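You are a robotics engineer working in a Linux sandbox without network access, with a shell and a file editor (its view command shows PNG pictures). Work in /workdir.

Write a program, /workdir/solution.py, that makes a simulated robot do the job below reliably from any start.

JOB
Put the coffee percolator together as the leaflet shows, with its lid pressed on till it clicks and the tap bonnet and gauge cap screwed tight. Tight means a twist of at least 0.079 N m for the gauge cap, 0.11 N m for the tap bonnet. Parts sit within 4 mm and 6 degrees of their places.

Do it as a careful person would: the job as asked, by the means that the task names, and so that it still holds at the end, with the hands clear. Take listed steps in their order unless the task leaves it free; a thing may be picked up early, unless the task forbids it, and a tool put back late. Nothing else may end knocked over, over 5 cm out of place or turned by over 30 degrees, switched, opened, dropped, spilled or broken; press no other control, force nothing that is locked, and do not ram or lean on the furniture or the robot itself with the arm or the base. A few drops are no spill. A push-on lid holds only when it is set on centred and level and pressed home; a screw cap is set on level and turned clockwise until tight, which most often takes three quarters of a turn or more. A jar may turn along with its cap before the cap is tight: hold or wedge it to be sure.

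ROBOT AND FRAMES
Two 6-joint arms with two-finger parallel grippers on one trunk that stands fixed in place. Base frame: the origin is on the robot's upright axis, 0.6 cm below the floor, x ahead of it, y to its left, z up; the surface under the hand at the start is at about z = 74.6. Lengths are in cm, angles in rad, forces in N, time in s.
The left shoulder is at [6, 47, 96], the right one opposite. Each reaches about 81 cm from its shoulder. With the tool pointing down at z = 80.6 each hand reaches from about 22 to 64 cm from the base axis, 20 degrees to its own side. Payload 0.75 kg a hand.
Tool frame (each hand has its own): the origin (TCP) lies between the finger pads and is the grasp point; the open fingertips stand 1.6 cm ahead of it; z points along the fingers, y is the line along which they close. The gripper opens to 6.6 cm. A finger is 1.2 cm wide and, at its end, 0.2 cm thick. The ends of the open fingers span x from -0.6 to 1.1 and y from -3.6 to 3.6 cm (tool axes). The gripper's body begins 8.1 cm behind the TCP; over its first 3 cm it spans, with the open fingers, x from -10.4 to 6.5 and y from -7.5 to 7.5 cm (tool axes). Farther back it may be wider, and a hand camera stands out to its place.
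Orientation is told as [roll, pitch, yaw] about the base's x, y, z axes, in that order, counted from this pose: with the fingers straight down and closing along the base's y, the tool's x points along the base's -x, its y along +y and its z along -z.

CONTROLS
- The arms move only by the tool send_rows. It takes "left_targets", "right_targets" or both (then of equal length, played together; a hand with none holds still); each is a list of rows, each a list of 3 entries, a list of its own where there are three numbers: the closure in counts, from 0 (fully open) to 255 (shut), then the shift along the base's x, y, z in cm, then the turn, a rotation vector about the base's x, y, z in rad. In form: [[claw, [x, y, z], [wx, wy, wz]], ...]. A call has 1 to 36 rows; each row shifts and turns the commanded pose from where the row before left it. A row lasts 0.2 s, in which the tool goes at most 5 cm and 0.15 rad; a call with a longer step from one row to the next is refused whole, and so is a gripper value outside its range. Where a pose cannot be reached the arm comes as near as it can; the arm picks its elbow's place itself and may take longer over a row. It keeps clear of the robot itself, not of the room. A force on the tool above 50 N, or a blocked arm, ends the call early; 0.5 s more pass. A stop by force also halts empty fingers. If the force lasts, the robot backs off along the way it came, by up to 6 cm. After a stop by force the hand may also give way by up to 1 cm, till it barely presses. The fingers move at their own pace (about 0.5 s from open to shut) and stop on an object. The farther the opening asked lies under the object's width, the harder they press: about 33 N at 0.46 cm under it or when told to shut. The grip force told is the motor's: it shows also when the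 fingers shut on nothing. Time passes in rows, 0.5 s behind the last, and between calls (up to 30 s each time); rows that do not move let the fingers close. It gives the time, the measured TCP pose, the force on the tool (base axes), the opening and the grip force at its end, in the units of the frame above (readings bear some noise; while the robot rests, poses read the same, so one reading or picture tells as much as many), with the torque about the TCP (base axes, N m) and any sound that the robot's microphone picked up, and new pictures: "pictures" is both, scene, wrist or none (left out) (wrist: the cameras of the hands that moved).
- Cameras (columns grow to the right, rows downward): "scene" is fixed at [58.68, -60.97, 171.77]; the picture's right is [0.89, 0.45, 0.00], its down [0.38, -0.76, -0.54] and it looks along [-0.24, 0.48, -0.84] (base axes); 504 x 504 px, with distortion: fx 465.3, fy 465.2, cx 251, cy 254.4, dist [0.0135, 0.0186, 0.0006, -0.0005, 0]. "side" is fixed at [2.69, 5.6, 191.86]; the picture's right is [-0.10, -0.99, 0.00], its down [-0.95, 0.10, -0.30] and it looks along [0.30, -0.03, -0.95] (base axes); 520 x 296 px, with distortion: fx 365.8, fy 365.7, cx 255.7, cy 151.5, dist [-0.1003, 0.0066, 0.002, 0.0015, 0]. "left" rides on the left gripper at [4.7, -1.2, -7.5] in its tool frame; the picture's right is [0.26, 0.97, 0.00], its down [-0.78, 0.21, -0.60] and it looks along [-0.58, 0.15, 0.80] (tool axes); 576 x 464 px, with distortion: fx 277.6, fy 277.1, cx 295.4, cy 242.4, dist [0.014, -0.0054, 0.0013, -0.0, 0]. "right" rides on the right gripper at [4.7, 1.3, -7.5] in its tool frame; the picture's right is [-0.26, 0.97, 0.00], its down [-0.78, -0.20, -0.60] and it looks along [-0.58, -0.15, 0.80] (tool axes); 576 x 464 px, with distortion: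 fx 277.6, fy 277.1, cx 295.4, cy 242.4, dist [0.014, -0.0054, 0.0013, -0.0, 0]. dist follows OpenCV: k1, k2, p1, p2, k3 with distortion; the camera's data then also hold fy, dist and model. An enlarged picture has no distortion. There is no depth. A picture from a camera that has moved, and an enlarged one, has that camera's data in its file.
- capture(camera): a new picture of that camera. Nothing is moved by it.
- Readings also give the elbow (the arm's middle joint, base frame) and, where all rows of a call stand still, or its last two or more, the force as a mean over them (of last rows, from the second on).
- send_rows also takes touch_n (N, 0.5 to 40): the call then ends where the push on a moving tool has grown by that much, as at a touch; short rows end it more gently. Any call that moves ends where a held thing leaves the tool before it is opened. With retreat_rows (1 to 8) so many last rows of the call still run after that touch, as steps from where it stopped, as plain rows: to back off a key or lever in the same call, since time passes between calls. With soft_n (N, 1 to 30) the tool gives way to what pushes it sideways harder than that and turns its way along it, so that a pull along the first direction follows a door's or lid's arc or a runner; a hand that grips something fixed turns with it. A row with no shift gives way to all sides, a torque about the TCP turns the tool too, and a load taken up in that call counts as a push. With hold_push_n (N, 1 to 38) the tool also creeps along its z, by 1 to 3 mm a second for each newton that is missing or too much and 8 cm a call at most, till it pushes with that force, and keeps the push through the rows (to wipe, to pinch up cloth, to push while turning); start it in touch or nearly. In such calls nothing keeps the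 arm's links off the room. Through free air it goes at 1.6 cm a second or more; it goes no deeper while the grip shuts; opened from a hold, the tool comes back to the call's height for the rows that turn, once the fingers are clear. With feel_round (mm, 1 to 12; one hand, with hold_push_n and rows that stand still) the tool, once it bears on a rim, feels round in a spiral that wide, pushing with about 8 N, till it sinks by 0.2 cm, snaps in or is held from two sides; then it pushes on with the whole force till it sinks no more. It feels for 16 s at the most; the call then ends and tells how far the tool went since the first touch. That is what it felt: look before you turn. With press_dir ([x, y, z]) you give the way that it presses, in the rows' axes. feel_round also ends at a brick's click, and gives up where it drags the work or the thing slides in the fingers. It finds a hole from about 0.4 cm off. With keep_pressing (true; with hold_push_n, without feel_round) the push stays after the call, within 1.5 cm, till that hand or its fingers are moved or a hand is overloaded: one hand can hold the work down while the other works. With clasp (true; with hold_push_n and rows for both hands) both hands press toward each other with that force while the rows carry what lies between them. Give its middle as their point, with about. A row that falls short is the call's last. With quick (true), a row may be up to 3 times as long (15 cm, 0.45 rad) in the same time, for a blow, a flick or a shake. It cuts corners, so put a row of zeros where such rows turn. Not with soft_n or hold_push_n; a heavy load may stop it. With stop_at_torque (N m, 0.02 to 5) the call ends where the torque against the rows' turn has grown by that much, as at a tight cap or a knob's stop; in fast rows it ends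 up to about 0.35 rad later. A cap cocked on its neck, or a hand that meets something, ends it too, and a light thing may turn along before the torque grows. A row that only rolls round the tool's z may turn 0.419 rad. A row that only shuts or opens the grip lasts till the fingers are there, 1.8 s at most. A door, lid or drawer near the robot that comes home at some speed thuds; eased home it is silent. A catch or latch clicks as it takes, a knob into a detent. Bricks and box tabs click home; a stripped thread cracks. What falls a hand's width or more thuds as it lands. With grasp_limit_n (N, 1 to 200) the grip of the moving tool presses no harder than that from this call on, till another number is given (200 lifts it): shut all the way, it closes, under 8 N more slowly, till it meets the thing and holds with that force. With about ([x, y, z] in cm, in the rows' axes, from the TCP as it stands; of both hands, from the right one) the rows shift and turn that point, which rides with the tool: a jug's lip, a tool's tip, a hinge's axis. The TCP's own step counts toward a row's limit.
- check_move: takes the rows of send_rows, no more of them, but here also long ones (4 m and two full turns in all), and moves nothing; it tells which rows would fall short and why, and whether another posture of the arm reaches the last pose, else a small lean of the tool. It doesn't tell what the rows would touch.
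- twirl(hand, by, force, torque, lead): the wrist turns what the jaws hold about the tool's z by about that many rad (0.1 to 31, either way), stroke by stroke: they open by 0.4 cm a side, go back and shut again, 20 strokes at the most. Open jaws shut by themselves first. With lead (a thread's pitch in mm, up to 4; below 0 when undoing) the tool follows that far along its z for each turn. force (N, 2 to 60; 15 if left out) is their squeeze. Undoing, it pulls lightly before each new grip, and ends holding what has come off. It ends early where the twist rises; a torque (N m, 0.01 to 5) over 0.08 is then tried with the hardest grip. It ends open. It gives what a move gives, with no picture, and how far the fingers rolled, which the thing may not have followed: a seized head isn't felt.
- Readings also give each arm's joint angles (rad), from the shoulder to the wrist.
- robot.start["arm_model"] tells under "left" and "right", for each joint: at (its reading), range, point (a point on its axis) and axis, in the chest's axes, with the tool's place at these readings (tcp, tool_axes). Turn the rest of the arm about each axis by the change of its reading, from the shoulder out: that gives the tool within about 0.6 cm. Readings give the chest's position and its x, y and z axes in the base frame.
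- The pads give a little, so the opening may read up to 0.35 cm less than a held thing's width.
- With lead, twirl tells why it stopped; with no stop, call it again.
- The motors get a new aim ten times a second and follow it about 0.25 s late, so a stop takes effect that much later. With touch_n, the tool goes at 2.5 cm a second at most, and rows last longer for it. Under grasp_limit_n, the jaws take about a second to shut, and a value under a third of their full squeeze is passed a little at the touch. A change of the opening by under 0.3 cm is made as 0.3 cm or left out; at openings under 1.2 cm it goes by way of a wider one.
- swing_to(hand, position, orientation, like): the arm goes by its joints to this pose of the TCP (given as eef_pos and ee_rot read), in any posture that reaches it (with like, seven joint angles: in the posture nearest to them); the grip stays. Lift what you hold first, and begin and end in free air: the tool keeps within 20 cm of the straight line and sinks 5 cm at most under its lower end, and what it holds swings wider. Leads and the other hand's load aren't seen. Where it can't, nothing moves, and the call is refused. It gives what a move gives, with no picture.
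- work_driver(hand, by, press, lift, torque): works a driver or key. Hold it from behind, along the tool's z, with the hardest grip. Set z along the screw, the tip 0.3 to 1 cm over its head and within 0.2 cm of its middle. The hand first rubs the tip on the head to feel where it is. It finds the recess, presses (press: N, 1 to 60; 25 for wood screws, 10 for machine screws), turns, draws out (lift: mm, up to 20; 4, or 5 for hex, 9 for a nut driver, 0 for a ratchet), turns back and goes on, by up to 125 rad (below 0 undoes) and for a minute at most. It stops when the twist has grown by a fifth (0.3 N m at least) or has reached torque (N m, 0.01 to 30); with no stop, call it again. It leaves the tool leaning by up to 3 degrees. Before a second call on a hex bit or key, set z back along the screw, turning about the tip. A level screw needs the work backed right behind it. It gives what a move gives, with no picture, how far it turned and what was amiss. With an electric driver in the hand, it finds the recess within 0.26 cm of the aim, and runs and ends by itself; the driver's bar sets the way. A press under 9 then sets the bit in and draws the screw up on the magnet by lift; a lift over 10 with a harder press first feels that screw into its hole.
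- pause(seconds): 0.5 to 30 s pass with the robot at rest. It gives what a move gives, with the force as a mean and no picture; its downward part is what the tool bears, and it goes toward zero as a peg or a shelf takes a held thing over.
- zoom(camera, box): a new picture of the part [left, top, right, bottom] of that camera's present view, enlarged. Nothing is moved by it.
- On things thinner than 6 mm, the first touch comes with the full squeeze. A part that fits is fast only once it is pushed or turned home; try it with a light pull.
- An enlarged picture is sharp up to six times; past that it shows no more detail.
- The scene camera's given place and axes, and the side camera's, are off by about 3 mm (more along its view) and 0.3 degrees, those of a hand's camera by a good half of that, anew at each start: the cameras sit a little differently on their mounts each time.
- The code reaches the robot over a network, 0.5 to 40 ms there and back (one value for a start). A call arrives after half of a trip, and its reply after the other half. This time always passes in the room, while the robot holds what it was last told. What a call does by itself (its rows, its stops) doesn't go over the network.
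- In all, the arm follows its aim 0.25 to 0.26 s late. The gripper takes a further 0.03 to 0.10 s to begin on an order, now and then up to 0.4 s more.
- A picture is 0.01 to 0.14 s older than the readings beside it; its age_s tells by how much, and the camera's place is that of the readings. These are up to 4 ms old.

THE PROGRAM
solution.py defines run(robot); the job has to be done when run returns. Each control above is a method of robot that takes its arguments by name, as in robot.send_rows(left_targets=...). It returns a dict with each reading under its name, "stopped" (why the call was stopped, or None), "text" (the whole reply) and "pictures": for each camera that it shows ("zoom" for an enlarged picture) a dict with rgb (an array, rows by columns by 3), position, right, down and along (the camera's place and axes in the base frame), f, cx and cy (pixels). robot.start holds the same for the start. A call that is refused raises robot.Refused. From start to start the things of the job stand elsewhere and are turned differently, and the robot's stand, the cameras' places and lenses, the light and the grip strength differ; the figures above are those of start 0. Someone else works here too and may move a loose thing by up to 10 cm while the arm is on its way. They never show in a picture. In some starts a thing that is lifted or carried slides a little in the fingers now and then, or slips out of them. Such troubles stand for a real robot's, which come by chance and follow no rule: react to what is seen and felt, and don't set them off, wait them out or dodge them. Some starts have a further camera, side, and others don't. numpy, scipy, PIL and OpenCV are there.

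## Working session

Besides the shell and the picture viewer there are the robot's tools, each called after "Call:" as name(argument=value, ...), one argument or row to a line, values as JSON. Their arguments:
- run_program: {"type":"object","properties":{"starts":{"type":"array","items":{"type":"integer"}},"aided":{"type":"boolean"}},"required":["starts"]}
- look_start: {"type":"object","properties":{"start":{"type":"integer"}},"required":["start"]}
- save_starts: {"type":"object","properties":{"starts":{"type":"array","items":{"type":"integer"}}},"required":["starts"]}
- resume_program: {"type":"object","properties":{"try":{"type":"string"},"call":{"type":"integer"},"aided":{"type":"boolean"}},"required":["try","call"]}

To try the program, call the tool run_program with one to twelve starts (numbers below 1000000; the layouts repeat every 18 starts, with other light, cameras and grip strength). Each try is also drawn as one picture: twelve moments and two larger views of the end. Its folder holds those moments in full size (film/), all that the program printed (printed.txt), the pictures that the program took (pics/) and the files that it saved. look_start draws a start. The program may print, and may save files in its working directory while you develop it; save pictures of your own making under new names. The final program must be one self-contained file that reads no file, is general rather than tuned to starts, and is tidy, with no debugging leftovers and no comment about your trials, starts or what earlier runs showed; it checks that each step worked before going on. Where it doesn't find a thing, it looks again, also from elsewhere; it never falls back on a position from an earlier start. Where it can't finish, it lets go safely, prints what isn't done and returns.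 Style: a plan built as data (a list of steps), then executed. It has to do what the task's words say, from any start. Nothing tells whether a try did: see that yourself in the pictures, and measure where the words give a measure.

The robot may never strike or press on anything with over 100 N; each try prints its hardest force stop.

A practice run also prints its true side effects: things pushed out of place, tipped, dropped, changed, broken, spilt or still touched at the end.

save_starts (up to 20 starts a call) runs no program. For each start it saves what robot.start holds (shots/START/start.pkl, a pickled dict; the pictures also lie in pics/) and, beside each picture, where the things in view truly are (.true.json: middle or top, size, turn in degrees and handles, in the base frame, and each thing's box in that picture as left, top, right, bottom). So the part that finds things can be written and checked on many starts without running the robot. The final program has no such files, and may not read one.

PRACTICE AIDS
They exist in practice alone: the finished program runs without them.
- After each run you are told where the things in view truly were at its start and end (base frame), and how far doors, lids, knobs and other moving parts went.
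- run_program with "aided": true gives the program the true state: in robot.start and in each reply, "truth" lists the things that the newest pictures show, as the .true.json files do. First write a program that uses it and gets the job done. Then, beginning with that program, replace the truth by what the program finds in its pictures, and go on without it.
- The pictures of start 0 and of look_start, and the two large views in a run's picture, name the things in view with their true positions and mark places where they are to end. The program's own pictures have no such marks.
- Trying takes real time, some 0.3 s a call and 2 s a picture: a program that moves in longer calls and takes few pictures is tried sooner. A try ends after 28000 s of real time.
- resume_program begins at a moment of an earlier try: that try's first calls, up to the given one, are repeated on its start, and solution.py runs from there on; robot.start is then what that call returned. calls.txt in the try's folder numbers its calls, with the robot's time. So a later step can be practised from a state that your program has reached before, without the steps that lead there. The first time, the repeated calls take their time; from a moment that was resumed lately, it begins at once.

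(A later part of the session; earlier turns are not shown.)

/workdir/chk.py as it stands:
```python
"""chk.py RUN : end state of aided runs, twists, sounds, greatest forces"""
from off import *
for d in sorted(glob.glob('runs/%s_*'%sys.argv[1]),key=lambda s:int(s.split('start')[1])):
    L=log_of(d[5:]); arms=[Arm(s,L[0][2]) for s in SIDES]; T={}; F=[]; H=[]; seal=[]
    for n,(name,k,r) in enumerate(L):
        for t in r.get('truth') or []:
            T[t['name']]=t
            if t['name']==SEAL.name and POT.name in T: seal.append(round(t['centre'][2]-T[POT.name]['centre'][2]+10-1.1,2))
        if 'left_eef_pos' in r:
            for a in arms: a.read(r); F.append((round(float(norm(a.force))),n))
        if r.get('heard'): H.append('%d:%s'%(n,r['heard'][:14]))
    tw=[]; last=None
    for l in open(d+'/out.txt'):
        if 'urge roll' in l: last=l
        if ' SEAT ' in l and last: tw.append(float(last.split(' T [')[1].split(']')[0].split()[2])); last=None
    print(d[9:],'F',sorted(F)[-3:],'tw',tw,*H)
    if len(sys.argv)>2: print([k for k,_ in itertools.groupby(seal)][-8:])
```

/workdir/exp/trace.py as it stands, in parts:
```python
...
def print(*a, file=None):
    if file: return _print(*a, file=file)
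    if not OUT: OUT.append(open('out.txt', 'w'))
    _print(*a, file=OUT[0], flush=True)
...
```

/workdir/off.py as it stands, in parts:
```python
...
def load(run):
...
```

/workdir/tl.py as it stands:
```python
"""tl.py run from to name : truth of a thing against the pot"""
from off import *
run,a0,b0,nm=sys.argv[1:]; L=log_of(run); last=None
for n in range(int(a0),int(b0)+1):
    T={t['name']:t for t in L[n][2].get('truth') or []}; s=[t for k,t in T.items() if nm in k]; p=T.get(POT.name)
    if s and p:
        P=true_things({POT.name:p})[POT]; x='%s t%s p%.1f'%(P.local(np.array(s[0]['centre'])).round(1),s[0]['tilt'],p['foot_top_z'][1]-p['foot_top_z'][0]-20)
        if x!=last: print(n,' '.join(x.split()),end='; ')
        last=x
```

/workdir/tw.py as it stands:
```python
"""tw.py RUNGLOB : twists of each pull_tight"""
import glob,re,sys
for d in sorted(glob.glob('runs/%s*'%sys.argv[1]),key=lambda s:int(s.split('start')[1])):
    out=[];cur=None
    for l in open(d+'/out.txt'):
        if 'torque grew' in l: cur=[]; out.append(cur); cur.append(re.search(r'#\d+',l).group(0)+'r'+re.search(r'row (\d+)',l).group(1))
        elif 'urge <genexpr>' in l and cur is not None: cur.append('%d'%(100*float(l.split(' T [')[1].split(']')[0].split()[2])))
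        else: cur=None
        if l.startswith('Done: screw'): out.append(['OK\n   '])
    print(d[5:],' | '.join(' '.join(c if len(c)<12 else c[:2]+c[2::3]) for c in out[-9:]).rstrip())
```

```bash
cd /workdir; python3 chk.py 038; python3 tw.py 038; grep -H -E "Trouble|leant|FAILED|crack|thud" runs/038_*/out.txt runs/038_*/printed.txt | cut -c1-220
```

```text
start18 F [(13, 315), (13, 438), (18, 316)] tw [] 316:snap
start21 F [(14, 319), (15, 453), (19, 320)] tw [] 320:snap
start22 F [(13, 593), (14, 281), (16, 385)] tw [] 385:snap
start23 F [(11, 284), (16, 285), (18, 286)] tw [] 286:snap
start28 F [(12, 520), (12, 690), (14, 480)] tw [] 366:snap
start29 F [(16, 404), (18, 317), (22, 318)] tw [] 318:snap
start31 F [(12, 351), (15, 352), (20, 353)] tw [] 353:snap
start34 F [(11, 749), (11, 750), (12, 413)] tw [] 299:snap
start35 F [(14, 271), (16, 364), (18, 272)] tw [] 272:snap
start38 F [(11, 262), (12, 367), (12, 552)] tw [] 262:snap
038_start18 #484r15 0 28 38 | OK
    | #637r11 -14 7 24 28 | OK
038_start21 #479r6 -5 2 4 7 6 10 9 5 | #511r10 -9 5 5 7 6 5 5 10 | #541r12 -11 9 12 18 20 | OK
    | #697r15 -15 10 30 | OK
038_start22 #637r12 -12 5 11 15 15 17 15 28 47 | OK
    | #809r15 -10 15 54 | OK
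038_start23 #450r17 -12 8 16 17 19 26 27 28 | OK
    | #656r2 -6 11 23 18 25 | #715r2 -7 6 12 11 24 28 | OK
038_start28 #573r22 -16 24 41 | OK
    | #726r15 -12 10 14 27 | OK
038_start29 #516r17 -1 28 35 | OK
    | #654r23 -11 8 21 16 17 6 10 21 19 32 | OK
038_start31 #530r16 -1 38 | OK
    | #756r13 -10 10 6 49 | OK
038_start34 #524r11 -17 10 12 17 27 26 25 25 | #627r3 -18 7 17 26 30 30 30 40 | OK
    | #782r16 -16 14 10 18 24 27 | OK
038_start35 #475r19 -14 9 10 12 15 17 25 42 | OK
    | #635r16 -14 9 44 | OK
038_start38 #456r18 -3 31 44 | OK
    | #588r16 -16 10 9 33 | OK
runs/038_start22/out.txt:Trouble while trying to press the lid on till it clicks: the percolator lid is no longer where it was seen
runs/038_start23/out.txt:Trouble while trying to screw the gauge cap tight: the pot is no longer where it was seen
runs/038_start29/out.txt:Trouble while trying to slide the basket onto the stem: the coffee basket is no longer where it was seen
runs/038_start31/out.txt:Trouble while trying to slide the basket onto the stem: the coffee basket is no longer where it was seen
runs/038_start31/out.txt:Trouble while trying to screw the gauge cap tight: the gauge cap turns without getting tight
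runs/038_start34/out.txt:Trouble while trying to screw the tap bonnet tight: the tap bonnet doesn't sit in its place
runs/038_start34/out.txt:Trouble while trying to screw the tap bonnet tight: the fingers close to 1.5 cm, which is not the tap bonnet's width
```

```bash
cd /workdir && cat tw.py; cat o; grep -n "step 9" runs/038_start31/out.txt; ./o 038_start31 600 760 'settle' | cut -c1-210 | head -150
```

```text
"""tw.py RUNGLOB : twists of each pull_tight"""
import glob,re,sys
for d in sorted(glob.glob('runs/%s*'%sys.argv[1]),key=lambda s:int(s.split('start')[1])):
    out=[];cur=None
    for l in open(d+'/out.txt'):
        if 'torque grew' in l: cur=[]; out.append(cur); cur.append(re.search(r'#\d+',l).group(0)+'r'+re.search(r'row (\d+)',l).group(1))
        elif 'urge <genexpr>' in l and cur is not None: cur.append('%d'%(100*float(l.split(' T [')[1].split(']')[0].split()[2])))
        else: cur=None
        if l.startswith('Done: screw'): out.append(['OK\n   '])
    print(d[5:],' | '.join(' '.join(c if len(c)<12 else c[:2]+c[2::3]) for c in out[-9:]).rstrip())
#!/bin/bash
# o RUN_startS from to [pattern to drop]
awk -v a=$2 -v b=$3 '/#[0-9]+ /{match($0,/#[0-9]+/); c=substr($0,RSTART+1,RLENGTH-1)+0} c>=a&&c<=b' runs/$1/out.txt | grep -v "${4:-fit take_hold\|fit check_load}" | tr -s ' ' | sed 's/percolator //; s/ turn \[ *-\?0\. *-\?0\. *-\?0\. *\]//; s/\[ /[/g; s/ T .*in pot//' | cut -c1-170
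486:== #589 step 9 screw the gauge cap tight  cpu 160 mem 341 17:28
 #602 fit take_hold gauge cap share 0.31 n 161 d [-0.01 0. -0.02]
 #610 fit take_hold gauge cap share 0.33 n 243 d [-0.01 0.01 -0.03]
 #611 hold right gauge cap pitch 0 opening 2.58 q [-0.22 0.35 2.2 0.01 0.58 1.32]
 #612 glide pick_up miss [0.2 -0.07 0.13] turn [-0.17 -0.29 0.1 ] F [-0.27 0.27 -1.39] in pot [54.85 -5.1 4.13]
 #613 fit check_load gauge cap share 0.34 n 48 d [-0.02 0.03 -0.03] turn [0.1 0.03 0. ]
 #613 fit check_load gauge cap share 0.35 n 49 d [-0.02 0.02 -0.07] turn [0.19 0.07 0. ]
 #613 load at [-0.02 -0.01 1.18] axis [0. 0. -1.]
 #617 fit check_load gauge cap share 0.36 n 49 d [0.02 0.02 -0.01] turn [0.03 -0.25 0.01]
 #617 fit check_load gauge cap share 0.36 n 49 d [0.02 0.02 -0.01] turn [0.02 -0.29 0.01]
 #617 load at [-0.03 -0.01 1.21] axis [-0. 0. -1.]
 #619 fit check_pot pot share 0.48 n 609 d [-0.03 0.02 0. ] turn [0. 0. 0.12]
 #619 fit check_pot pot share 0.48 n 609 d [-0.03 0.02 0. ] turn [0. 0. 0.13]
 #619 state lined up
 #620 glide engage miss [0.18 0.12 -0.56] turn [-0.45 -0.34 0.31] F [3.06 3.4 0.3 ] in pot [11.88 0.18 19.04]
 #621 urge sink F [2.72 3.12 0.36] [12. -0.04 18.76] lag [0.12 -0.28 0.39]
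 #622 urge sink F [2. 2.49 -0.08] [12.04 -0.03 18.68] lag [0.13 -0.24 0.17]
 #623 urge sink F [2.64 2.7 0.51] [12. 0.02 18.52] lag [0.1 -0.26 0.03]
 #624 urge sink F [2.78 2.83 0.46] [11.98 0.03 18.24] lag [0.08 -0.28 0.02]
 #625 urge sink F [2.58 2.57 0.51] [12.03 0.03 17.89] lag [0.07 -0.24 0.09]
 #626 urge sink F [2.66 3.29 0.83] [12.13 -0.07 17.36] lag [0.15 -0.13 0.32]
 #627 urge sink F [2.21 2.26 0.24] [12.09 0.01 17.35] lag [0.11 -0.11 0.03]
 #628 urge sink F [1.77 1.98 0.25] [12.03 0.07 17.36] lag [0.06 -0.12 -0.27]
 #629 urge stir F [0.75 0.48 2.64] [12.19 0.09 17.32] lag [0.03 0.05 -0.24]
 #630 urge stir F [1.17 0.99 0.06] [12.15 0.11 17.33] lag [0.01 0.02 -0.25]
 #630 SUNK gauge cap to 17.33 aim 16.85 off [0.11 -0.15]
 #631 urge <genexpr> F [1.65 0.59 4.66] [12.22 0.38 17.4 ] lag [-0.15 0.21 -0.31]
 #632 urge <genexpr> F [-2.03 -2.23 -0.63] [12.48 0.13 17.68] lag [0.1 0.31 -0.59]
 #634 glide let_go miss [0.19 -0.4 -0.04] turn [0.04 -1.9 -0.25] F [0.18 0.1 -1.34] 
 #637 fit regrip gauge cap share 0.17 n 82 d [0.27 -0.27 0. ]
 #637 fit regrip gauge cap share 0.20 n 81 d [0.55 0.12 -0. ]
 #637 fit regrip gauge cap share 0.17 n 82 d [0.27 -0.27 0. ]
 #637 fit regrip gauge cap share 0.20 n 81 d [0.55 0.12 -0. ]
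 #641 urge push F [2.67 2.91 -0.04] [12.68 -0.13 16.64] lag [0.16 -0.33 0.33]
 #642 urge <genexpr> F [2.36 3.06 0.24] [12.54 -0.08 16.54] lag [0.11 -0.35 0.43]
 #643 urge <genexpr> F [-2.71 -2.62 -0.78] [12.74 -0.18 17.48] lag [0.29 -0.24 -0.51]
 #645 glide let_go miss [0.26 -0.32 -0.09] turn [0.05 -1.78 -0.05] F [0.13 -0.11 -1.58] 
 #648 fit regrip gauge cap share 0.16 n 81 d [0.35 -0.22 -0.01]
 #648 fit regrip gauge cap share 0.22 n 78 d [0.59 0.24 0. ]
 #648 fit regrip gauge cap share 0.16 n 81 d [0.35 -0.22 -0.01]
 #648 fit regrip gauge cap share 0.22 n 78 d [0.59 0.24 0. ]
 #653 urge push F [1.57 2.06 0.1 ] [12.61 0.03 16.88] lag [0.04 -0.21 -0.02]
 #654 urge <genexpr> F [0.66 3.52 2.32] [12.33 -0.38 16.77] lag [0.36 -0.42 0.08]
 #655 urge <genexpr> F [-2.78 -2.79 -0.61] [12.73 -0.14 17.39] lag [0.22 -0.02 -0.53]
 #657 glide let_go miss [0.21 -0.31 -0.04] turn [-0. -1.78 -0.13] F [0.06 -0.1 -1.57] 
 #660 fit regrip gauge cap share 0.16 n 81 d [0.26 -0.17 -0.01]
 #660 fit regrip gauge cap share 0.17 n 81 d [0.27 -0.17 -0.01]
 #660 fit regrip gauge cap share 0.16 n 81 d [0.26 -0.17 -0.01]
 #660 fit regrip gauge cap share 0.17 n 81 d [0.27 -0.17 -0.01]
 #665 urge push F [2.19 2.57 0.43] [12.82 -0.03 16.67] lag [0.08 -0.31 0.06]
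 #666 urge <genexpr> F [-1.14 -0.97 2.94] [13.15 -0.09 16.67] lag [0.08 0.11 0.07]
 #667 urge <genexpr> F [-1.43 0.04 0.1 ] [12.55 -0.27 17.32] lag [0.41 -0.52 -0.58]
 #669 glide let_go miss [0.18 -0.32 -0.09] turn [0.28 -1.72 -0.52] F [0.39 0.26 -1.05] 
 #672 fit regrip gauge cap share 0.35 n 82 d [0.1 -0.37 0.02]
 #672 fit regrip gauge cap share 0.35 n 82 d [0.1 -0.37 0.03]
 #672 fit regrip gauge cap share 0.35 n 82 d [0.1 -0.37 0.02]
 #672 fit regrip gauge cap share 0.35 n 82 d [0.1 -0.37 0.03]
 #676 urge push F [2.15 2.14 0.96] [12.98 -0. 16.62] lag [0.05 -0.28 0.02]
 #677 urge <genexpr> F [2.96 4.07 0.2 ] [12.78 0.17 16.57] lag [0.01 -0.29 0.08]
 #678 urge <genexpr> F [-3.57 -2.11 -0.66] [13.28 -0.31 16.52] lag [0.46 -0.01 0.12]
 #680 glide let_go miss [0.12 -0.33 -0.08] turn [0.03 -1.84 -0.09] F [0.11 0.09 -1.42] 
 #683 fit regrip gauge cap share 0.33 n 81 d [-0.03 0.12 -0.01]
 #683 fit regrip gauge cap share 0.33 n 81 d [-0.03 0.12 -0.01]
 #683 fit regrip gauge cap share 0.33 n 81 d [-0.03 0.12 -0.01]
 #683 fit regrip gauge cap share 0.33 n 81 d [-0.03 0.12 -0.01]
 #687 urge push F [2.7 2.79 1.16] [13.19 -0.01 16.59] lag [0.1 -0.28 -0.04]
 #688 urge <genexpr> F [3.08 3.65 1.82] [13. -0. 16.55] lag [0.09 -0.37 0.01]
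 #689 urge <genexpr> F [-3.75 -3.12 0.23] [13.48 -0.44 16.48] lag [0.53 0.01 0.07]
 #691 glide let_go miss [0.02 -0.17 0.01] turn [0.18 -1.6 0.28] F [0.14 -0.14 -1.05] 
 #694 fit regrip gauge cap share 0.38 n 82 d [-0.08 0.13 0.02]
 #694 fit regrip gauge cap share 0.38 n 82 d [-0.08 0.13 0.02]
 #694 fit regrip gauge cap share 0.38 n 82 d [-0.08 0.13 0.02]
 #694 fit regrip gauge cap share 0.38 n 82 d [-0.08 0.13 0.02]
 #698 urge push F [2.51 2.13 0.19] [13.31 -0.04 16.62] lag [0.02 -0.3 -0.03]
 #699 urge <genexpr> F [-0.22 0.95 0.5 ] [13.2 -0.04 16.54] lag [0.16 -0.22 0.05]
 #700 urge <genexpr> F [-2.48 -1.46 0.08] [13.55 -0.38 16.44] lag [0.51 -0.11 0.14]
 #702 glide let_go miss [0.15 -0.21 0.05] turn [0.1 -1.66 -0.24] F [-0.19 0.36 -1.48] 
 #705 fit regrip gauge cap share 0.31 n 81 d [-0.02 0.1 0.01]
 #705 fit regrip gauge cap share 0.30 n 81 d [-0.03 0.08 -0. ]
 #705 fit regrip gauge cap share 0.31 n 81 d [-0.02 0.1 0.01]
 #705 fit regrip gauge cap share 0.30 n 81 d [-0.03 0.08 -0. ]
 #710 urge push F [2.18 1.86 0.14] [13.48 -0.03 16.6 ] lag [0.06 -0.26 -0.08]
Trouble while trying to screw the gauge cap tight: the gauge cap turns without getting tight
 #710 state trouble
 FIND pot 0.25 at [44.2 -0.79 84.78] tilt 0 off [0.28 -0.48 0.08] next 0.00
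 FIND pot 0.33 at [44.2 -0.79 86.66] tilt 0 off [0.28 -0.48 1.96] next 0.07
 FIND tube holder 0.63 at [45.2 -47.44 76.27] tilt 0 off [-0.2 -0.54 0.07] next 0.27
 FIND gauge cap 0.12 at [65.06 48.32 76.01] tilt 90 off [22.56 60.52 -16.49] next 0.10
 #731 state surveyed
 #738 fit check_pot pot share 0.53 n 445 d [-0.03 0.1 0. ] turn [0. 0. 0.11]
 #738 fit check_pot pot share 0.53 n 447 d [-0.03 0.1 0. ] turn [0. 0. 0.11]
 #738 fit find_on_seat gauge cap share 0.34 n 345 d [-0.01 0.01 0.01] turn [-0.16 0.83 -0. ]
 #738 fit find_on_seat gauge cap share 0.34 n 346 d [-0.01 0.01 0.01] turn [-0.15 0.9 -0. ]
 #738 fit find_on_seat gauge cap share 0.33 n 345 d [-0.01 0.01 -0.98] turn [-0.16 0.84 -0. ]
 #738 fit find_on_seat gauge cap share 0.33 n 346 d [-0.02 0.01 -0.98] turn [-0.17 0.94 -0. ]
 #738 SEAT gauge cap [-0.01 0.01 0.01] 0.8 true (array([11.98, 0.03, 16.75]), 0)
 #740 fit take_hold gauge cap share 0.27 n 80 d [-0.04 -0.07 0. ]
 #740 fit take_hold gauge cap share 0.27 n 80 d [-0. -0. 0.01]
 #742 fit take_hold gauge cap share 0.28 n 161 d [0. -0. -0.]
 #742 fit take_hold gauge cap share 0.30 n 81 d [-0. 0.01 -0.01]
 #745 fit take_hold gauge cap share 0.28 n 243 d [0. -0. -0.]
 #745 fit take_hold gauge cap share 0.29 n 81 d [0. -0.01 0. ]
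 #746 hold right gauge cap pitch 0 opening 2.55 q [0.75 0.55 1.17 -0. 1.43 -0.43]
 #747 urge <genexpr> F [-2.06 -3.27 0.13] [12.17 0.09 16.53] lag [-0.07 0.36 -0.15]
 #749 glide let_go miss [0.43 -0.28 0.57] turn [-2.15 -1.7 -0.31] F [-0.75 -1.26 -0.7 ] 
 #752 fit regrip gauge cap share 0.35 n 81 d [0.06 0.17 -0. ]
 #752 fit regrip gauge cap share 0.35 n 81 d [0.06 0.17 -0. ]
 #752 fit regrip gauge cap share 0.35 n 81 d [0.06 0.17 -0. ]
 #752 fit regrip gauge cap share 0.35 n 81 d [0.06 0.17 -0. ]
 #755 urge push F [3.1 3.63 1.21] [11.97 0. 16.59] lag [0.02 -0.28 0.01]
 #756 send_rows stopped in row 13 (right hand): the torque grew by the amount asked; the commanded pose is now the measured one
 #756 urge <genexpr> F [-1.8 -0.3 2.9] [11.97 -0.24 16.55] lag [0. 0. 0.]
 #757 urge <genexpr> F [-1.15 -0.62 4.39] [11.98 -0.23 16.55] lag [-0. 0. 0.01]
 #758 urge <genexpr> F [-0.94 -0.47 2.5 ] [11.97 -0.24 16.56] lag [0.01 0. -0. ]
 #759 urge <genexpr> F [-0.29 -0.36 2.36] [11.97 -0.24 16.55] lag [0.01 0. -0. ]
```

```bash
cd /workdir && ./o 038_start34 515 660 'settle\|FIND\|urge <gen' | cut -c1-210 | awk '!s[$0]++' | head -90; python3 tl.py 038_start34 520 660 "tap bonnet" | head -40
```

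```text
 #516 glide let_go miss [-0.02 0.05 0.16] turn [-0.18 0.29 0.01] F [0.42 -0.38 -1.57] 
 #518 fit regrip tap bonnet share 0.30 n 157 d [0.07 -0.04 0.03] turn [0. 0. -2.24]
 #518 fit regrip tap bonnet share 0.30 n 157 d [0.07 -0.04 0.03] turn [0. 0. -2.27]
 #518 fit regrip tap bonnet share 0.31 n 157 d [0.07 -0.04 0.03] turn [0. 0. 5.79]
 #518 fit regrip tap bonnet share 0.31 n 158 d [0.07 -0.03 0.02] turn [0. 0. 5.87]
 #523 urge push F [0.95 0.38 0.91] [17.85 -0. 8.12] lag [0.01 -0.21 0.07]
 #524 send_rows stopped in row 11 (right hand): the torque grew by the amount asked; the commanded pose is now the measured one
 #546 glide let_go miss [0.15 -0.06 -0.09] turn [-0.34 -0.29 0.27] F [0.24 0.19 -1.49] 
 #553 fit check_pot pot share 0.15 n 524 d [-0.28 -0.29 0. ] turn [0. 0. 0.24]
 #553 fit check_pot pot share 0.20 n 773 d [0.47 -1.25 0. ] turn [0. 0. 2.53]
 #553 fit find_on_seat tap bonnet share 0.14 n 551 d [-1.09 -0.08 0.2 ] turn [-0.83 0.56 -15.7 ]
 #553 fit find_on_seat tap bonnet share 0.13 n 534 d [-0.68 -0.33 -0.11] turn [-4.71 -3.25 -13.63]
 #553 fit find_on_seat tap bonnet share 0.14 n 530 d [-0.99 -0.11 0.06] turn [-0.79 -0.84 -14.43]
 #553 fit find_on_seat tap bonnet share 0.14 n 531 d [-1.07 -0.1 -0.07] turn [-1.35 0.54 -14.99]
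 #553 SEAT tap bonnet None None true (array([17.5 , -0.05, 8.15]), 0)
Trouble while trying to screw the tap bonnet tight: the tap bonnet doesn't sit in its place
 #553 state trouble
 #574 fit locate gauge tube share 0.33 n 747 d [0.14 -0.01 0.08]
 #574 state surveyed
 #581 fit check_pot pot share 0.36 n 1151 d [-0.02 0.03 0. ] turn [0. 0. 0.07]
 #581 fit check_pot pot share 0.36 n 1151 d [-0.02 0.03 0. ] turn [0. 0. 0.08]
 #581 fit find_on_seat tap bonnet share 0.30 n 720 d [-0.04 0. -0.03] turn [-0.06 1.17 -2.18]
 #581 fit find_on_seat tap bonnet share 0.30 n 720 d [-0.04 0. -0.03] turn [-0.06 1.21 -2.25]
 #581 fit find_on_seat tap bonnet share 0.32 n 720 d [-0.03 -0. -0.93] turn [-0.08 0.12 -14.08]
 #581 fit find_on_seat tap bonnet share 0.32 n 722 d [-0.04 -0. -0.93] turn [-0.05 0.24 -14.25]
 #581 SEAT tap bonnet [-0.03 -0. 0.07] 0.1 true (array([17.5 , -0.05, 8.15]), 0)
 #584 fit take_hold tap bonnet share 0.20 n 154 d [0.06 0.07 -0. ] turn [-0. 0. 0.25]
 #584 fit take_hold tap bonnet share 0.20 n 154 d [0. 0. -0.]
 #586 fit take_hold tap bonnet share 0.21 n 309 d [0.06 0.07 0. ] turn [-0. 0. 0.25]
 #586 fit take_hold tap bonnet share 0.23 n 155 d [-0. -0. 0.]
 #588 fit take_hold tap bonnet share 0.21 n 458 d [0.01 0.01 0.02] turn [0. -0. -6.39]
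 #588 fit take_hold tap bonnet share 0.25 n 149 d [-0.03 -0. 0. ]
Trouble while trying to screw the tap bonnet tight: the fingers close to 1.5 cm, which is not the tap bonnet's width
 #589 state trouble
 #610 fit locate gauge tube share 0.32 n 725 d [0.02 -0. 0.12]
 #610 state surveyed
 #617 fit check_pot pot share 0.37 n 1182 d [-0.04 0.04 0. ] turn [0. 0. 0.08]
 #617 fit find_on_seat tap bonnet share 0.31 n 718 d [-0.03 0.02 -0.01] turn [0.1 0.84 -0.02]
 #617 fit find_on_seat tap bonnet share 0.31 n 718 d [-0.03 0.02 -0.01] turn [0.12 0.83 0.02]
 #617 fit find_on_seat tap bonnet share 0.27 n 720 d [-0.03 -0. -0.94] turn [-1.22 -0.04 -4.33]
 #617 fit find_on_seat tap bonnet share 0.25 n 720 d [-0.03 -0.01 -0.88] turn [-1.44 -0.28 -1.99]
 #617 SEAT tap bonnet [-0.03 0.02 -0.01] 0.8 true (array([17.5 , -0.05, 8.15]), 0)
 #619 fit take_hold tap bonnet share 0.36 n 154 d [-0.02 0.01 0.01] turn [-0. 0. -4.66]
 #621 fit take_hold tap bonnet share 0.34 n 311 d [-0.02 0.02 0.01] turn [-0. 0. -5.05]
 #621 fit take_hold tap bonnet share 0.35 n 156 d [-0. 0.01 -0. ]
 #625 fit take_hold tap bonnet share 0.32 n 460 d [-0.02 0.03 0. ] turn [-0. -0. -5.35]
 #626 hold right tap bonnet pitch 0 opening 0.70 q [0.83 0.3 1.84 0.02 1.01 0.73]
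 #627 send_rows stopped in row 3 (right hand): the torque grew by the amount asked; the commanded pose is now the measured one
 #636 glide let_go miss [-0.02 -0.05 -0.11] turn [-0.25 0.26 0.56] F [-0.17 -0.03 -1.49] 
 #644 fit check_pot pot share 0.20 n 266 d [0.08 -0.75 0. ] turn [0. 0. -0.6]
 #644 fit check_pot pot share 0.27 n 297 d [1.16 -2.31 0. ] turn [0. 0. -8.18]
 #644 fit find_on_seat tap bonnet share 0.38 n 709 d [-0.03 0.07 0.05] turn [-0.24 0.27 4.37]
 #644 fit find_on_seat tap bonnet share 0.38 n 709 d [-0.03 0.07 0.06] turn [-0.26 0.27 4.47]
 #644 fit find_on_seat tap bonnet share 0.38 n 709 d [-0.03 0.07 -0.94] turn [-0.26 0.27 4.43]
 #644 fit find_on_seat tap bonnet share 0.38 n 709 d [-0.03 0.07 -0.94] turn [-0.27 0.26 4.47]
 #644 SEAT tap bonnet [-0.03 0.07 0.05] 0.4 true (array([17.52, -0.04, 8.15]), 0)
Done: screw the tap bonnet tight.
== #644 step 8 slide the gauge tube into its sockets cpu 271 mem 340 17:30
 #651 fit check_pot pot share 0.33 n 1352 d [0.16 -0.4 -0.01] turn [0. 0. -1.75]
 #651 fit check_pot pot share 0.33 n 1353 d [0.16 -0.41 -0.02] turn [0. 0. -1.78]
 #655 fit take_hold gauge tube share 0.55 n 155 d [0. 0.06 -0.01]
 #657 fit take_hold gauge tube share 0.51 n 376 d [0.01 0.07 -0.03]
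 #660 fit take_hold gauge tube share 0.51 n 608 d [0.02 0.07 -0.05]
520 [17.5 -0. 10.8] t0 p0.0; 522 [17.4 -0. 10.8] t0 p0.0; 524 [17.5 0.1 10.7] t0 p0.0; 525 [17.5 -0. 10.8] t0 p0.0; 527 [17.5 0.1 10.7] t0 p0.0; 528 [17.4 -0. 10.7] t0 p0.0; 534 [17.4 0.1 10.7] t0 p0.0; 535 [17.4 -0. 10.7] t0 p0.0; 536 [17.5 -0.1 10.7] t0 p0.0; 537 [17.5 0. 10.7] t0 p0.0; 538 [17.4 -0.1 10.7] t0 p0.0; 539 [17.5 0. 10.7] t0 p0.0; 540 [17.5 0.2 10.7] t0 p0.0; 541 [17.5 -0. 10.7] t0 p0.0; 542 [17.5 0. 10.7] t0 p0.0; 543 [17.5 0.1 10.7] t0 p0.0; 544 [17.5 -0. 10.7] t0 p0.0; 626 [17.4 -0.1 10.7] t0 p0.0; 627 [17.4 0.1 10.7] t0 p0.0; 630 [17.4 -0.1 10.7] t0 p0.0; 631 [17.5 -0. 10.7] t0 p0.0; 632 [17.5 0.1 10.7] t0 p0.0; 633 [17.5 -0.1 10.7] t0 p0.0; 634 [17.5 -0. 10.7] t0 p0.0; 
```

```bash
cd /workdir && sed -i 's/c if len(c)<12 else c\[:2\]+c\[2::3\]/c/' tw.py && python3 tw.py 038 | grep -v "^$" | cut -c1-260; python3 tw.py 034 | cut -c1-260
```

```text
038_start18 #484r15 0 28 38 | OK
    | #637r11 -14 7 24 28 | OK
038_start21 #479r6 -5 2 6 6 4 4 2 7 7 4 6 5 -1 10 8 4 9 5 5 5 7 5 | #511r10 -9 5 5 4 5 3 6 7 5 7 6 5 6 5 8 9 5 6 8 10 5 6 | #541r12 -11 9 9 12 12 13 11 18 15 17 20 26 39 | OK
    | #697r15 -15 10 30 | OK
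038_start22 #637r12 -12 5 11 15 15 17 15 28 47 | OK
    | #809r15 -10 15 54 | OK
038_start23 #450r17 -12 8 13 9 16 15 15 17 17 13 19 24 18 26 19 16 27 27 25 28 30 | OK
    | #656r2 -6 11 13 6 23 20 24 18 18 22 25 32 | #715r2 -7 6 12 11 24 28 | OK
038_start28 #573r22 -16 24 41 | OK
    | #726r15 -12 10 14 27 | OK
038_start29 #516r17 -1 28 35 | OK
    | #654r23 -11 8 21 16 17 6 10 21 19 32 | OK
038_start31 #530r16 -1 38 | OK
    | #756r13 -10 10 6 49 | OK
038_start34 #524r11 -17 10 14 14 12 16 20 17 17 22 27 31 30 26 27 28 25 30 30 25 32 | #627r3 -18 7 17 26 30 30 30 40 | OK
    | #782r16 -16 14 10 18 24 27 | OK
038_start35 #475r19 -14 9 10 12 15 17 25 42 | OK
    | #635r16 -14 9 44 | OK
038_start38 #456r18 -3 31 44 | OK
    | #588r16 -16 10 9 33 | OK
034_start12 #697r15 -18 13 17 23 21 20 19 32 | OK
    | #839r12 -16 22 22 24 28 | OK
034_start13 #765r12 -18 16 14 16 22 36 | OK
    | #963r19 -10 11 12 17 50 | OK
034_start14 #548r11 -16 14 13 17 19 22 24 21 21 20 24 36 | OK
    | #693r19 -17 8 23 22 18 12 5 10 14 20 26 30 | OK
034_start15 #449r17 -15 7 7 6 5 7 6 6 5 7 4 11 6 8 6 7 6 6 7 5 5 | #487r27 -8 3 5 1 8 9 4 9 6 7 -1 5 5 5 8 6 4 5 4 9 3 | #517r3 -10 9 9 4 4 6 6 6 10 7 5 9 4 6 6 6 10 8 8 6 9 | #546r4 -12 10 12 10 11 12 13 14 11 16 18 16 18 18 22 15 19 24 51 | OK
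    | #730r12 -14 12 10 35 | OK
034_start16 #908r3 -8 6 4 4 5 8 6 6 8 4 8 8 4 6 5 7 5 6 4 7 8 | #937r3 -10 4 7 6 6 5 11 5 7 6 8 7 8 7 7 7 8 5 6 4 5 | #1003r4 -6 5 3 4 7 6 5 9 4 9 9 6 6 4 12 6 8 6 5 2 7 | #1032r4 -9 6 6 10 10 5 5 7 3 3 7 4 4 6 6 7 3 7 3 8 6 | #1062r5 -10 6 8 3 3 3 8 6 4 7 9 7
    | #1232r12 -18 14 18 45 | OK
034_start17 
034_start19 #585r14 7 35 | OK
    | #729r14 -8 10 19 47 | OK
034_start20 
034_start24 #575r15 -5 38 | OK
    | #709r24 -18 39 | OK
034_start25 #555r21 -17 11 9 14 11 12 12 25 44 | OK
    | #713r14 -8 14 16 54 | OK
```

```bash
cd /workdir && cat tl.py; cat > t12.py <<'E'
import pickle,sys,numpy as np
def log(run):
    f=open(f'runs/{run}/log.pkl','rb')
    while True:
        try: yield pickle.load(f)
        except EOFError: return
run,a,b=sys.argv[1],int(sys.argv[2]),int(sys.argv[3])
for n,(name,k,r) in enumerate(log(run)):
    if n>b: break
    if n>=a and name=='send_rows':
        T={t['name']:t for t in r.get('truth') or []}
        side='right' if 'right_targets' in k else 'left'
        p=T.get('percolator pot'); c=T.get(sys.argv[4])
        print(n,'T',r[side+'_ft_torque'],'F',r[side+'_wrist_force'],'q6 %.3f'%r[side+'_joint angles'][6],p and (p['centre'],p['yaw']),c and (c['centre'],c['yaw'],(c['yaw']-p['yaw'])%360 if p else None))
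E
python3 t12.py 038_start34 523 545 "tap bonnet"; python3 t12.py 038_start23 655 670 "gauge cap"
```

```text
"""tl.py run from to name : truth of a thing against the pot"""
from off import *
run,a0,b0,nm=sys.argv[1:]; L=log_of(run); last=None
for n in range(int(a0),int(b0)+1):
    T={t['name']:t for t in L[n][2].get('truth') or []}; s=[t for k,t in T.items() if nm in k]; p=T.get(POT.name)
    if s and p:
        P=true_things({POT.name:p})[POT]; x='%s t%s p%.1f'%(P.local(np.array(s[0]['centre'])).round(1),s[0]['tilt'],p['foot_top_z'][1]-p['foot_top_z'][0]-20)
        if x!=last: print(n,' '.join(x.split()),end='; ')
        last=x
523 T [-0.07, -0.1, 0.01] F [0.5, 0.8, -0.3] q6 -0.799 ([40.1, -8.3, 83.6], -40.0) ([32.2, -17.7, 84.4], -86.0, 314.0)
524 T [0.03, 0.0, -0.17] F [0.4, -0.3, -0.6] q6 0.246 ([40.2, -8.3, 83.6], -40.0) ([32.3, -17.8, 84.3], -147.0, 253.0)
525 T [0.05, -0.16, 0.1] F [-1.2, 0.2, -0.6] q6 0.250 ([40.2, -8.3, 83.6], -40.0) ([32.2, -17.8, 84.4], -147.0, 253.0)
526 T [0.06, -0.02, 0.14] F [-0.6, -0.9, -0.4] q6 0.284 ([40.2, -8.3, 83.6], -40.0) ([32.2, -17.8, 84.4], -148.0, 252.0)
527 T [0.04, -0.04, 0.14] F [0.2, -0.8, -0.2] q6 0.314 ([40.1, -8.3, 83.6], -40.0) ([32.2, -17.8, 84.3], -150.0, 250.0)
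528 T [0.09, -0.04, 0.12] F [-0.9, 1.1, 0.4] q6 0.342 ([40.1, -8.3, 83.6], -40.0) ([32.2, -17.7, 84.3], -151.0, 249.0)
529 T [0.08, -0.04, 0.16] F [-0.8, -1.2, 0.3] q6 0.380 ([40.1, -8.3, 83.6], -40.0) ([32.2, -17.7, 84.3], -153.0, 247.0)
530 T [0.04, 0.02, 0.2] F [-1.5, 0.7, 0.4] q6 0.407 ([40.1, -8.3, 83.6], -40.0) ([32.2, -17.7, 84.3], -155.0, 245.0)
531 T [0.06, 0.06, 0.17] F [-1.2, -0.6, 0.0] q6 0.440 ([40.1, -8.3, 83.6], -40.0) ([32.2, -17.7, 84.3], -156.0, 244.0)
532 T [0.03, 0.01, 0.17] F [-0.7, 1.2, 0.5] q6 0.466 ([40.1, -8.3, 83.6], -40.0) ([32.2, -17.7, 84.3], -158.0, 242.0)
533 T [0.04, 0.05, 0.22] F [0.3, -0.7, -0.8] q6 0.499 ([40.1, -8.3, 83.6], -40.0) ([32.2, -17.7, 84.3], -160.0, 240.0)
534 T [0.06, 0.03, 0.27] F [-1.0, 0.3, -0.1] q6 0.520 ([40.1, -8.3, 83.6], -41.0) ([32.1, -17.6, 84.3], -160.0, 241.0)
535 T [0.03, 0.08, 0.31] F [-2.0, 0.6, 0.7] q6 0.562 ([40.4, -8.6, 83.6], -43.0) ([32.0, -17.6, 84.3], -162.0, 241.0)
536 T [0.05, 0.04, 0.3] F [-1.3, -0.3, 0.4] q6 0.590 ([40.7, -8.8, 83.6], -44.0) ([32.0, -17.6, 84.3], -164.0, 240.0)
537 T [0.04, 0.12, 0.26] F [-0.4, -0.5, -0.1] q6 0.618 ([40.9, -9.0, 83.6], -46.0) ([32.0, -17.6, 84.3], -165.0, 241.0)
538 T [-0.01, 0.12, 0.27] F [-0.5, 0.5, 0.3] q6 0.646 ([41.1, -9.3, 83.6], -47.0) ([32.0, -17.6, 84.3], -167.0, 240.0)
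539 T [0.07, 0.02, 0.28] F [-0.7, -0.3, 0.7] q6 0.674 ([41.3, -9.5, 83.6], -49.0) ([32.0, -17.6, 84.3], -168.0, 241.0)
540 T [0.11, 0.08, 0.25] F [-1.6, -0.2, 0.7] q6 0.707 ([41.5, -9.8, 83.6], -51.0) ([32.0, -17.7, 84.3], -170.0, 241.0)
541 T [-0.02, 0.13, 0.3] F [-1.1, -0.2, 0.0] q6 0.738 ([41.8, -10.1, 83.6], -52.0) ([32.0, -17.7, 84.3], -172.0, 240.0)
542 T [-0.06, 0.17, 0.3] F [-0.8, -0.3, 0.2] q6 0.768 ([42.0, -10.4, 83.6], -54.0) ([32.0, -17.7, 84.3], -174.0, 240.0)
543 T [0.11, -0.02, 0.25] F [-2.8, -1.3, -0.4] q6 0.798 ([42.2, -10.7, 83.6], -56.0) ([32.0, -17.7, 84.3], -175.0, 241.0)
544 T [0.13, -0.04, 0.32] F [-1.7, -0.1, -0.4] q6 0.829 ([42.4, -11.0, 83.6], -57.0) ([32.0, -17.7, 84.3], -177.0, 240.0)
545 T [0.03, 0.02, -0.06] F [-0.7, -1.5, 0.2] q6 0.831 ([42.4, -11.0, 83.6], -57.0) ([32.0, -17.7, 84.3], -177.0, 240.0)
655 T [0.04, -0.11, 0.01] F [-2.0, -2.4, 1.6] q6 -2.784 ([42.8, -9.3, 84.4], -78.0) ([36.1, -10.7, 92.1], -163.0, 275.0)
656 T [-0.1, -0.15, -0.06] F [-1.2, 0.0, 3.6] q6 -2.754 ([42.9, -9.9, 84.4], -84.0) ([36.1, -10.6, 92.1], -165.0, 279.0)
657 T [-0.04, -0.03, 0.11] F [-0.8, 0.0, 2.1] q6 -2.740 ([42.9, -9.9, 84.4], -84.0) ([36.1, -10.6, 92.1], -165.0, 279.0)
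658 T [-0.04, 0.01, 0.13] F [-0.7, 0.5, 1.6] q6 -2.710 ([42.9, -9.9, 84.4], -84.0) ([36.1, -10.6, 92.1], -167.0, 277.0)
659 T [-0.04, -0.02, 0.06] F [-0.4, 0.0, 0.8] q6 -2.684 ([42.9, -9.9, 84.4], -84.0) ([36.1, -10.6, 92.1], -169.0, 275.0)
660 T [-0.01, 0.04, 0.23] F [1.3, 1.2, 0.3] q6 -2.656 ([42.9, -10.0, 84.4], -86.0) ([36.1, -10.5, 92.1], -170.0, 276.0)
661 T [0.11, 0.0, 0.2] F [-0.5, 0.1, -0.2] q6 -2.620 ([42.9, -10.2, 84.4], -87.0) ([36.0, -10.5, 92.1], -172.0, 275.0)
662 T [0.0, 0.04, 0.24] F [0.5, 2.0, -0.1] q6 -2.597 ([42.9, -10.3, 84.4], -89.0) ([36.1, -10.5, 92.1], -173.0, 276.0)
663 T [-0.02, 0.02, 0.18] F [0.4, 0.3, -0.4] q6 -2.566 ([42.9, -10.6, 84.4], -90.0) ([36.1, -10.5, 92.1], -175.0, 275.0)
664 T [0.21, -0.02, 0.18] F [-0.4, -0.5, -0.4] q6 -2.531 ([42.9, -10.8, 84.4], -92.0) ([36.0, -10.5, 92.1], -177.0, 275.0)
665 T [-0.06, 0.03, 0.22] F [0.1, 1.4, 0.0] q6 -2.508 ([42.9, -10.9, 84.4], -94.0) ([36.1, -10.5, 92.1], -178.0, 276.0)
666 T [0.1, 0.02, 0.25] F [-0.4, 0.1, -0.7] q6 -2.471 ([42.8, -11.2, 84.4], -96.0) ([36.0, -10.5, 92.1], 180.0, 276.0)
667 T [-0.17, 0.06, 0.32] F [0.6, 1.6, 0.7] q6 -2.447 ([42.8, -11.3, 84.4], -97.0) ([36.0, -10.5, 92.1], 178.0, 275.0)
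668 T [0.01, 0.0, -0.05] F [-1.9, -1.4, 0.1] q6 -2.442 ([42.8, -11.3, 84.4], -97.0) ([36.0, -10.5, 92.1], 179.0, 276.0)
669 T [0.01, 0.0, -0.03] F [0.0, 0.1, -1.5] q6 -2.442 ([42.8, -11.3, 84.4], -97.0) ([36.0, -10.5, 92.1], 179.0, 276.0)
```

```bash
cd /workdir && cat > t13.py <<'E'
import pickle,sys,glob,numpy as np
def log(run):
    f=open(f'{run}/log.pkl','rb')
    while True:
        try: yield pickle.load(f)
        except EOFError: return
for run in sorted(glob.glob('runs/03[048]_*')):
    out=[];cur=None
    try:
      for n,(name,k,r) in enumerate(log(run)):
        if name!='send_rows': cur=None; continue
        side='right' if 'right_targets' in k else 'left'
        T={t['name']:t for t in r.get('truth') or []}; p=T.get('percolator pot')
        if r['stopped'] and 'torque' in r['stopped']: cur=[]; out.append((n,r[side+'_gripper_width'],cur))
        if cur is not None and p and r[side+'_finger_force']>5: cur.append((r[side+'_ft_torque'][2],p['yaw']))
    except FileNotFoundError: continue
    s=''
    for n,w,c in out:
        c=np.array(c)
        if len(c)<2 or c[:,0].max()<0.2: continue
        d=(np.diff(c[:,1])+180)%360-180
        s+=' | %s '%('cap' if w>2 else 'bon')+' '.join('%d%s'%(100*t,'*'*int(min(-dd,4))) for t,dd in list(zip(c[1:,0],d))[-9:])
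    if s: print(run[5:],s)
E
python3 t13.py
```

```text
030_start4  | bon 24 38 | cap 23
030_start5  | bon 12 15 15 22 21 14 18 15 39 | cap 10 27
030_start8  | bon 16 17 17 20 18 18 33 | cap 11* 18 19** 17* 28*
030_start9  | bon 16* 35* | cap 12 37
034_start12  | bon 13 17 23 21 20* 19 32 | cap 22 22** 24* 28*
034_start13  | bon 16 14 16 22 36 | cap 11 12 17 50*
034_start14  | bon 17 19 22 24 21 21 20 24 36* | cap 22 18 12 5 10 14 20 26 30*
034_start15  | bon 18 16 18 18 22 15 19 24* 51 | cap 12 10 35
034_start16  | bon 12 18 20 43 | cap 14 18 45
034_start19  | bon 35 | cap 10 19 47
034_start24  | bon 38 | cap 39
034_start25  | bon 11 9 14 11 12 12 25 44 | cap 14 16 54
038_start18  | bon 28 38 | cap 7 24 28
038_start21  | bon 12 13 11 18 15 17 20 26 39 | cap 10 30
038_start22  | bon 5 11 15* 15 17 15 28 47 | cap 15 54
038_start23  | bon 18 26 19 16 27* 27** 25** 28* 30** | cap 6 23** 20* 24** 18* 18** 22** 25** 32* | cap 6 12 11 24* 28*
038_start28  | bon 24 41 | cap 10 14 27
038_start29  | bon 28 35 | cap 8 21 16 17 6 10 21 19 32*
038_start31  | bon 38 | cap 10 6 49
038_start34  | bon 30* 26** 27* 28** 25** 30* 30** 25** 32* | bon 7 17 26 30* 30** 30* 40* | cap 14 10 18 24 27
038_start35  | bon 9 10 12 15 17 25 42 | cap 9 44
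038_start38  | bon 31 44 | cap 10 9 33
```

```bash
cd /workdir && cat > t13.py <<'E'
import pickle,sys,glob,numpy as np
def log(run):
    f=open(f'{run}/log.pkl','rb')
    while True:
        try: yield pickle.load(f)
        except EOFError: return
for run in sorted(glob.glob('runs/03[048]_*')):
    D={}
    try:
      for n,(name,k,r) in enumerate(log(run)):
        if name!='send_rows' or 'stop_at_torque' not in k or r['stopped']: continue
        side='right' if 'right_targets' in k else 'left'
        D.setdefault((side,'cap' if r[side+'_gripper_width']>2 else 'bon'),[]).append(int(round(100*r[side+'_ft_torque'][2])))
    except FileNotFoundError: continue
    if D: print(run[5:],' | '.join('%s %s %s'%(k[0][0],k[1],' '.join(map(str,v))) for k,v in D.items()))
E
python3 t13.py
```

```text
030_start4 r bon 4 5 6 2 3 5 | r cap 3 2 8 6 6 3 9
030_start5 r bon 5 7 6 7 5 10 | r cap 1 6 7 1 1 4 4
030_start8 r bon 3 6 7 2 7 4 | r cap 6 3 7 3 2 3 7
030_start9 r bon 3 2 2 4 2 4 | r cap 3 3 4 4 8 2 0 3
034_start12 r bon 4 4 1 3 3 6 | r cap 6 1 2 6 3 1 1
034_start13 r bon 7 4 3 9 4 7 | r cap 1 2 3 6 0 6 4 4 4 6 -3
034_start14 r bon 5 8 6 0 6 6 | r cap 3 8 1 5 2 5 3
034_start15 r bon 2 1 7 3 7 | r cap 10 5 5 -2 6 6 2 4 2 4 4
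034_start16 r bon 0 | r cap 7 7 7 8 3 10 5
034_start19 r bon 6 6 2 8 4 5 | r cap 3 5 4 2 3 3 5
034_start24 r bon 0 4 2 3 5 10 | r cap 1 7 2 3 6 2 4
034_start25 r bon 7 4 7 7 7 7 | r cap 7 2 2 1 9 3 4
038_start18 r bon 5 7 2 7 6 6 | r cap 6 7 3 4 3 4 5 6 4
038_start21 r bon 4 1 1 4 5 6 | r cap 0 6 5 4 5 1 6
038_start22 l bon 5 5 4 4 1 6 | r cap 4 4 5 7 6 6 -2 6 4 6 10
038_start23 r bon 4 6 10 1 6 5 | r cap 5 4 0 6 4 2 0 16
038_start28 r bon 0 4 4 5 3 2 | r cap 2 1 4 3 4 7 5
038_start29 r bon 1 7 4 2 8 2 | r cap 2 -2 8 6 3 5 -2
038_start31 r bon 7 5 4 3 2 4 | r cap 4 1 2 6 6 -1 3 2 2 1 4 1 8 4 1
038_start34 r bon 7 4 8 5 8 3 | r cap 1 5 4 3 2 2 10
038_start35 l bon 3 4 2 7 4 6 | r cap 9 5 6 5 5 5 5
038_start38 r bon 2 2 5 4 1 4 | r cap 0 0 10 2 4 2 2
```

```bash
cd /workdir && python3 tl.py 038_start31 619 712 "gauge cap"; echo; python3 tl.py 038_start31 580 640 "gauge tube"; echo; grep -H -E "SUNK (gauge cap|tap bonnet) to (1[6-9]|[89])" runs/03[048]_*/out.txt | sed 's/runs.//; s/.out.txt//' | awk '{print $1,$5,$7,$11,$12,$13}' | paste - - - | column -t
```

```text
619 [11.7 0.3 20.9] t2 p0.0; 620 [11.8 0.3 20.1] t1 p0.0; 621 [11.9 0.1 19.9] t1 p0.0; 622 [11.9 0.1 19.8] t1 p0.0; 623 [11.9 0.1 19.6] t0 p0.0; 624 [11.9 0.1 19.4] t0 p0.0; 625 [12. 0.1 19. ] t0 p0.0; 626 [12.1 -0. 18.5] t1 p0.0; 627 [12. 0.1 18.5] t0 p0.0; 628 [11.9 0.1 18.5] t0 p0.0; 629 [12.1 0.2 18.5] t0 p0.0; 631 [12.2 0.3 18.5] t4 p0.0; 632 [12.3 0.1 18.8] t3 p0.0; 633 [12.5 0.1 18.2] t27 p0.0; 634 [12.4 0.3 18.2] t29 p0.0; 640 [12.3 0.1 19. ] t0 p0.0; 641 [12.4 0.1 18.7] t0 p0.0; 642 [12.4 0. 18.5] t3 p0.0; 643 [12.4 -0.1 19.5] t2 p0.0; 644 [12.4 -0.3 18.2] t29 p0.0; 645 [12.5 0.1 18.2] t29 p0.0; 652 [12.5 0.2 18.3] t22 p0.0; 653 [12.5 0.1 18.3] t22 p0.0; 654 [11.8 -0.3 18.2] t21 p0.0; 655 [12.3 0.5 18.8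] t20 p0.0; 656 [11.7 0.5 18.2] t29 p0.0; 657 [11.9 0.9 18.3] t41 p0.0; 664 [11.8 0.9 18.4] t39 p0.0; 666 [12.7 -0.5 18.4] t41 p0.0; 667 [11.4 -0.4 19. ] t37 p0.0; 668 [11.9 -0.6 18.2] t26 p0.0; 669 [11.9 -0. 18.1] t0 p0.0; 676 [11.9 -0.1 18.1] t0 p0.0; 677 [12. -0. 18.1] t0 p0.0; 678 [11.9 0.1 18. ] t0 p0.0; 679 [12. 0. 18.] t0 p0.0; 686 [11.9 0. 18. ] t0 p0.0; 688 [11.9 -0. 18. ] t0 p0.0; 689 [12. -0. 17.9] t0 p0.0; 699 [12. -0.1 17.8] t0 p0.0; 700 [12. 0. 17.8] t0 p0.0; 
580 [11.9 -0. 15. ] t1 p0.0; 581 [11.9 -0.1 13.2] t0 p0.0; 631 [11.9 -0. 13.2] t1 p0.0; 640 [12. 0.1 13.2] t0 p0.0; bash: column: command not found
```

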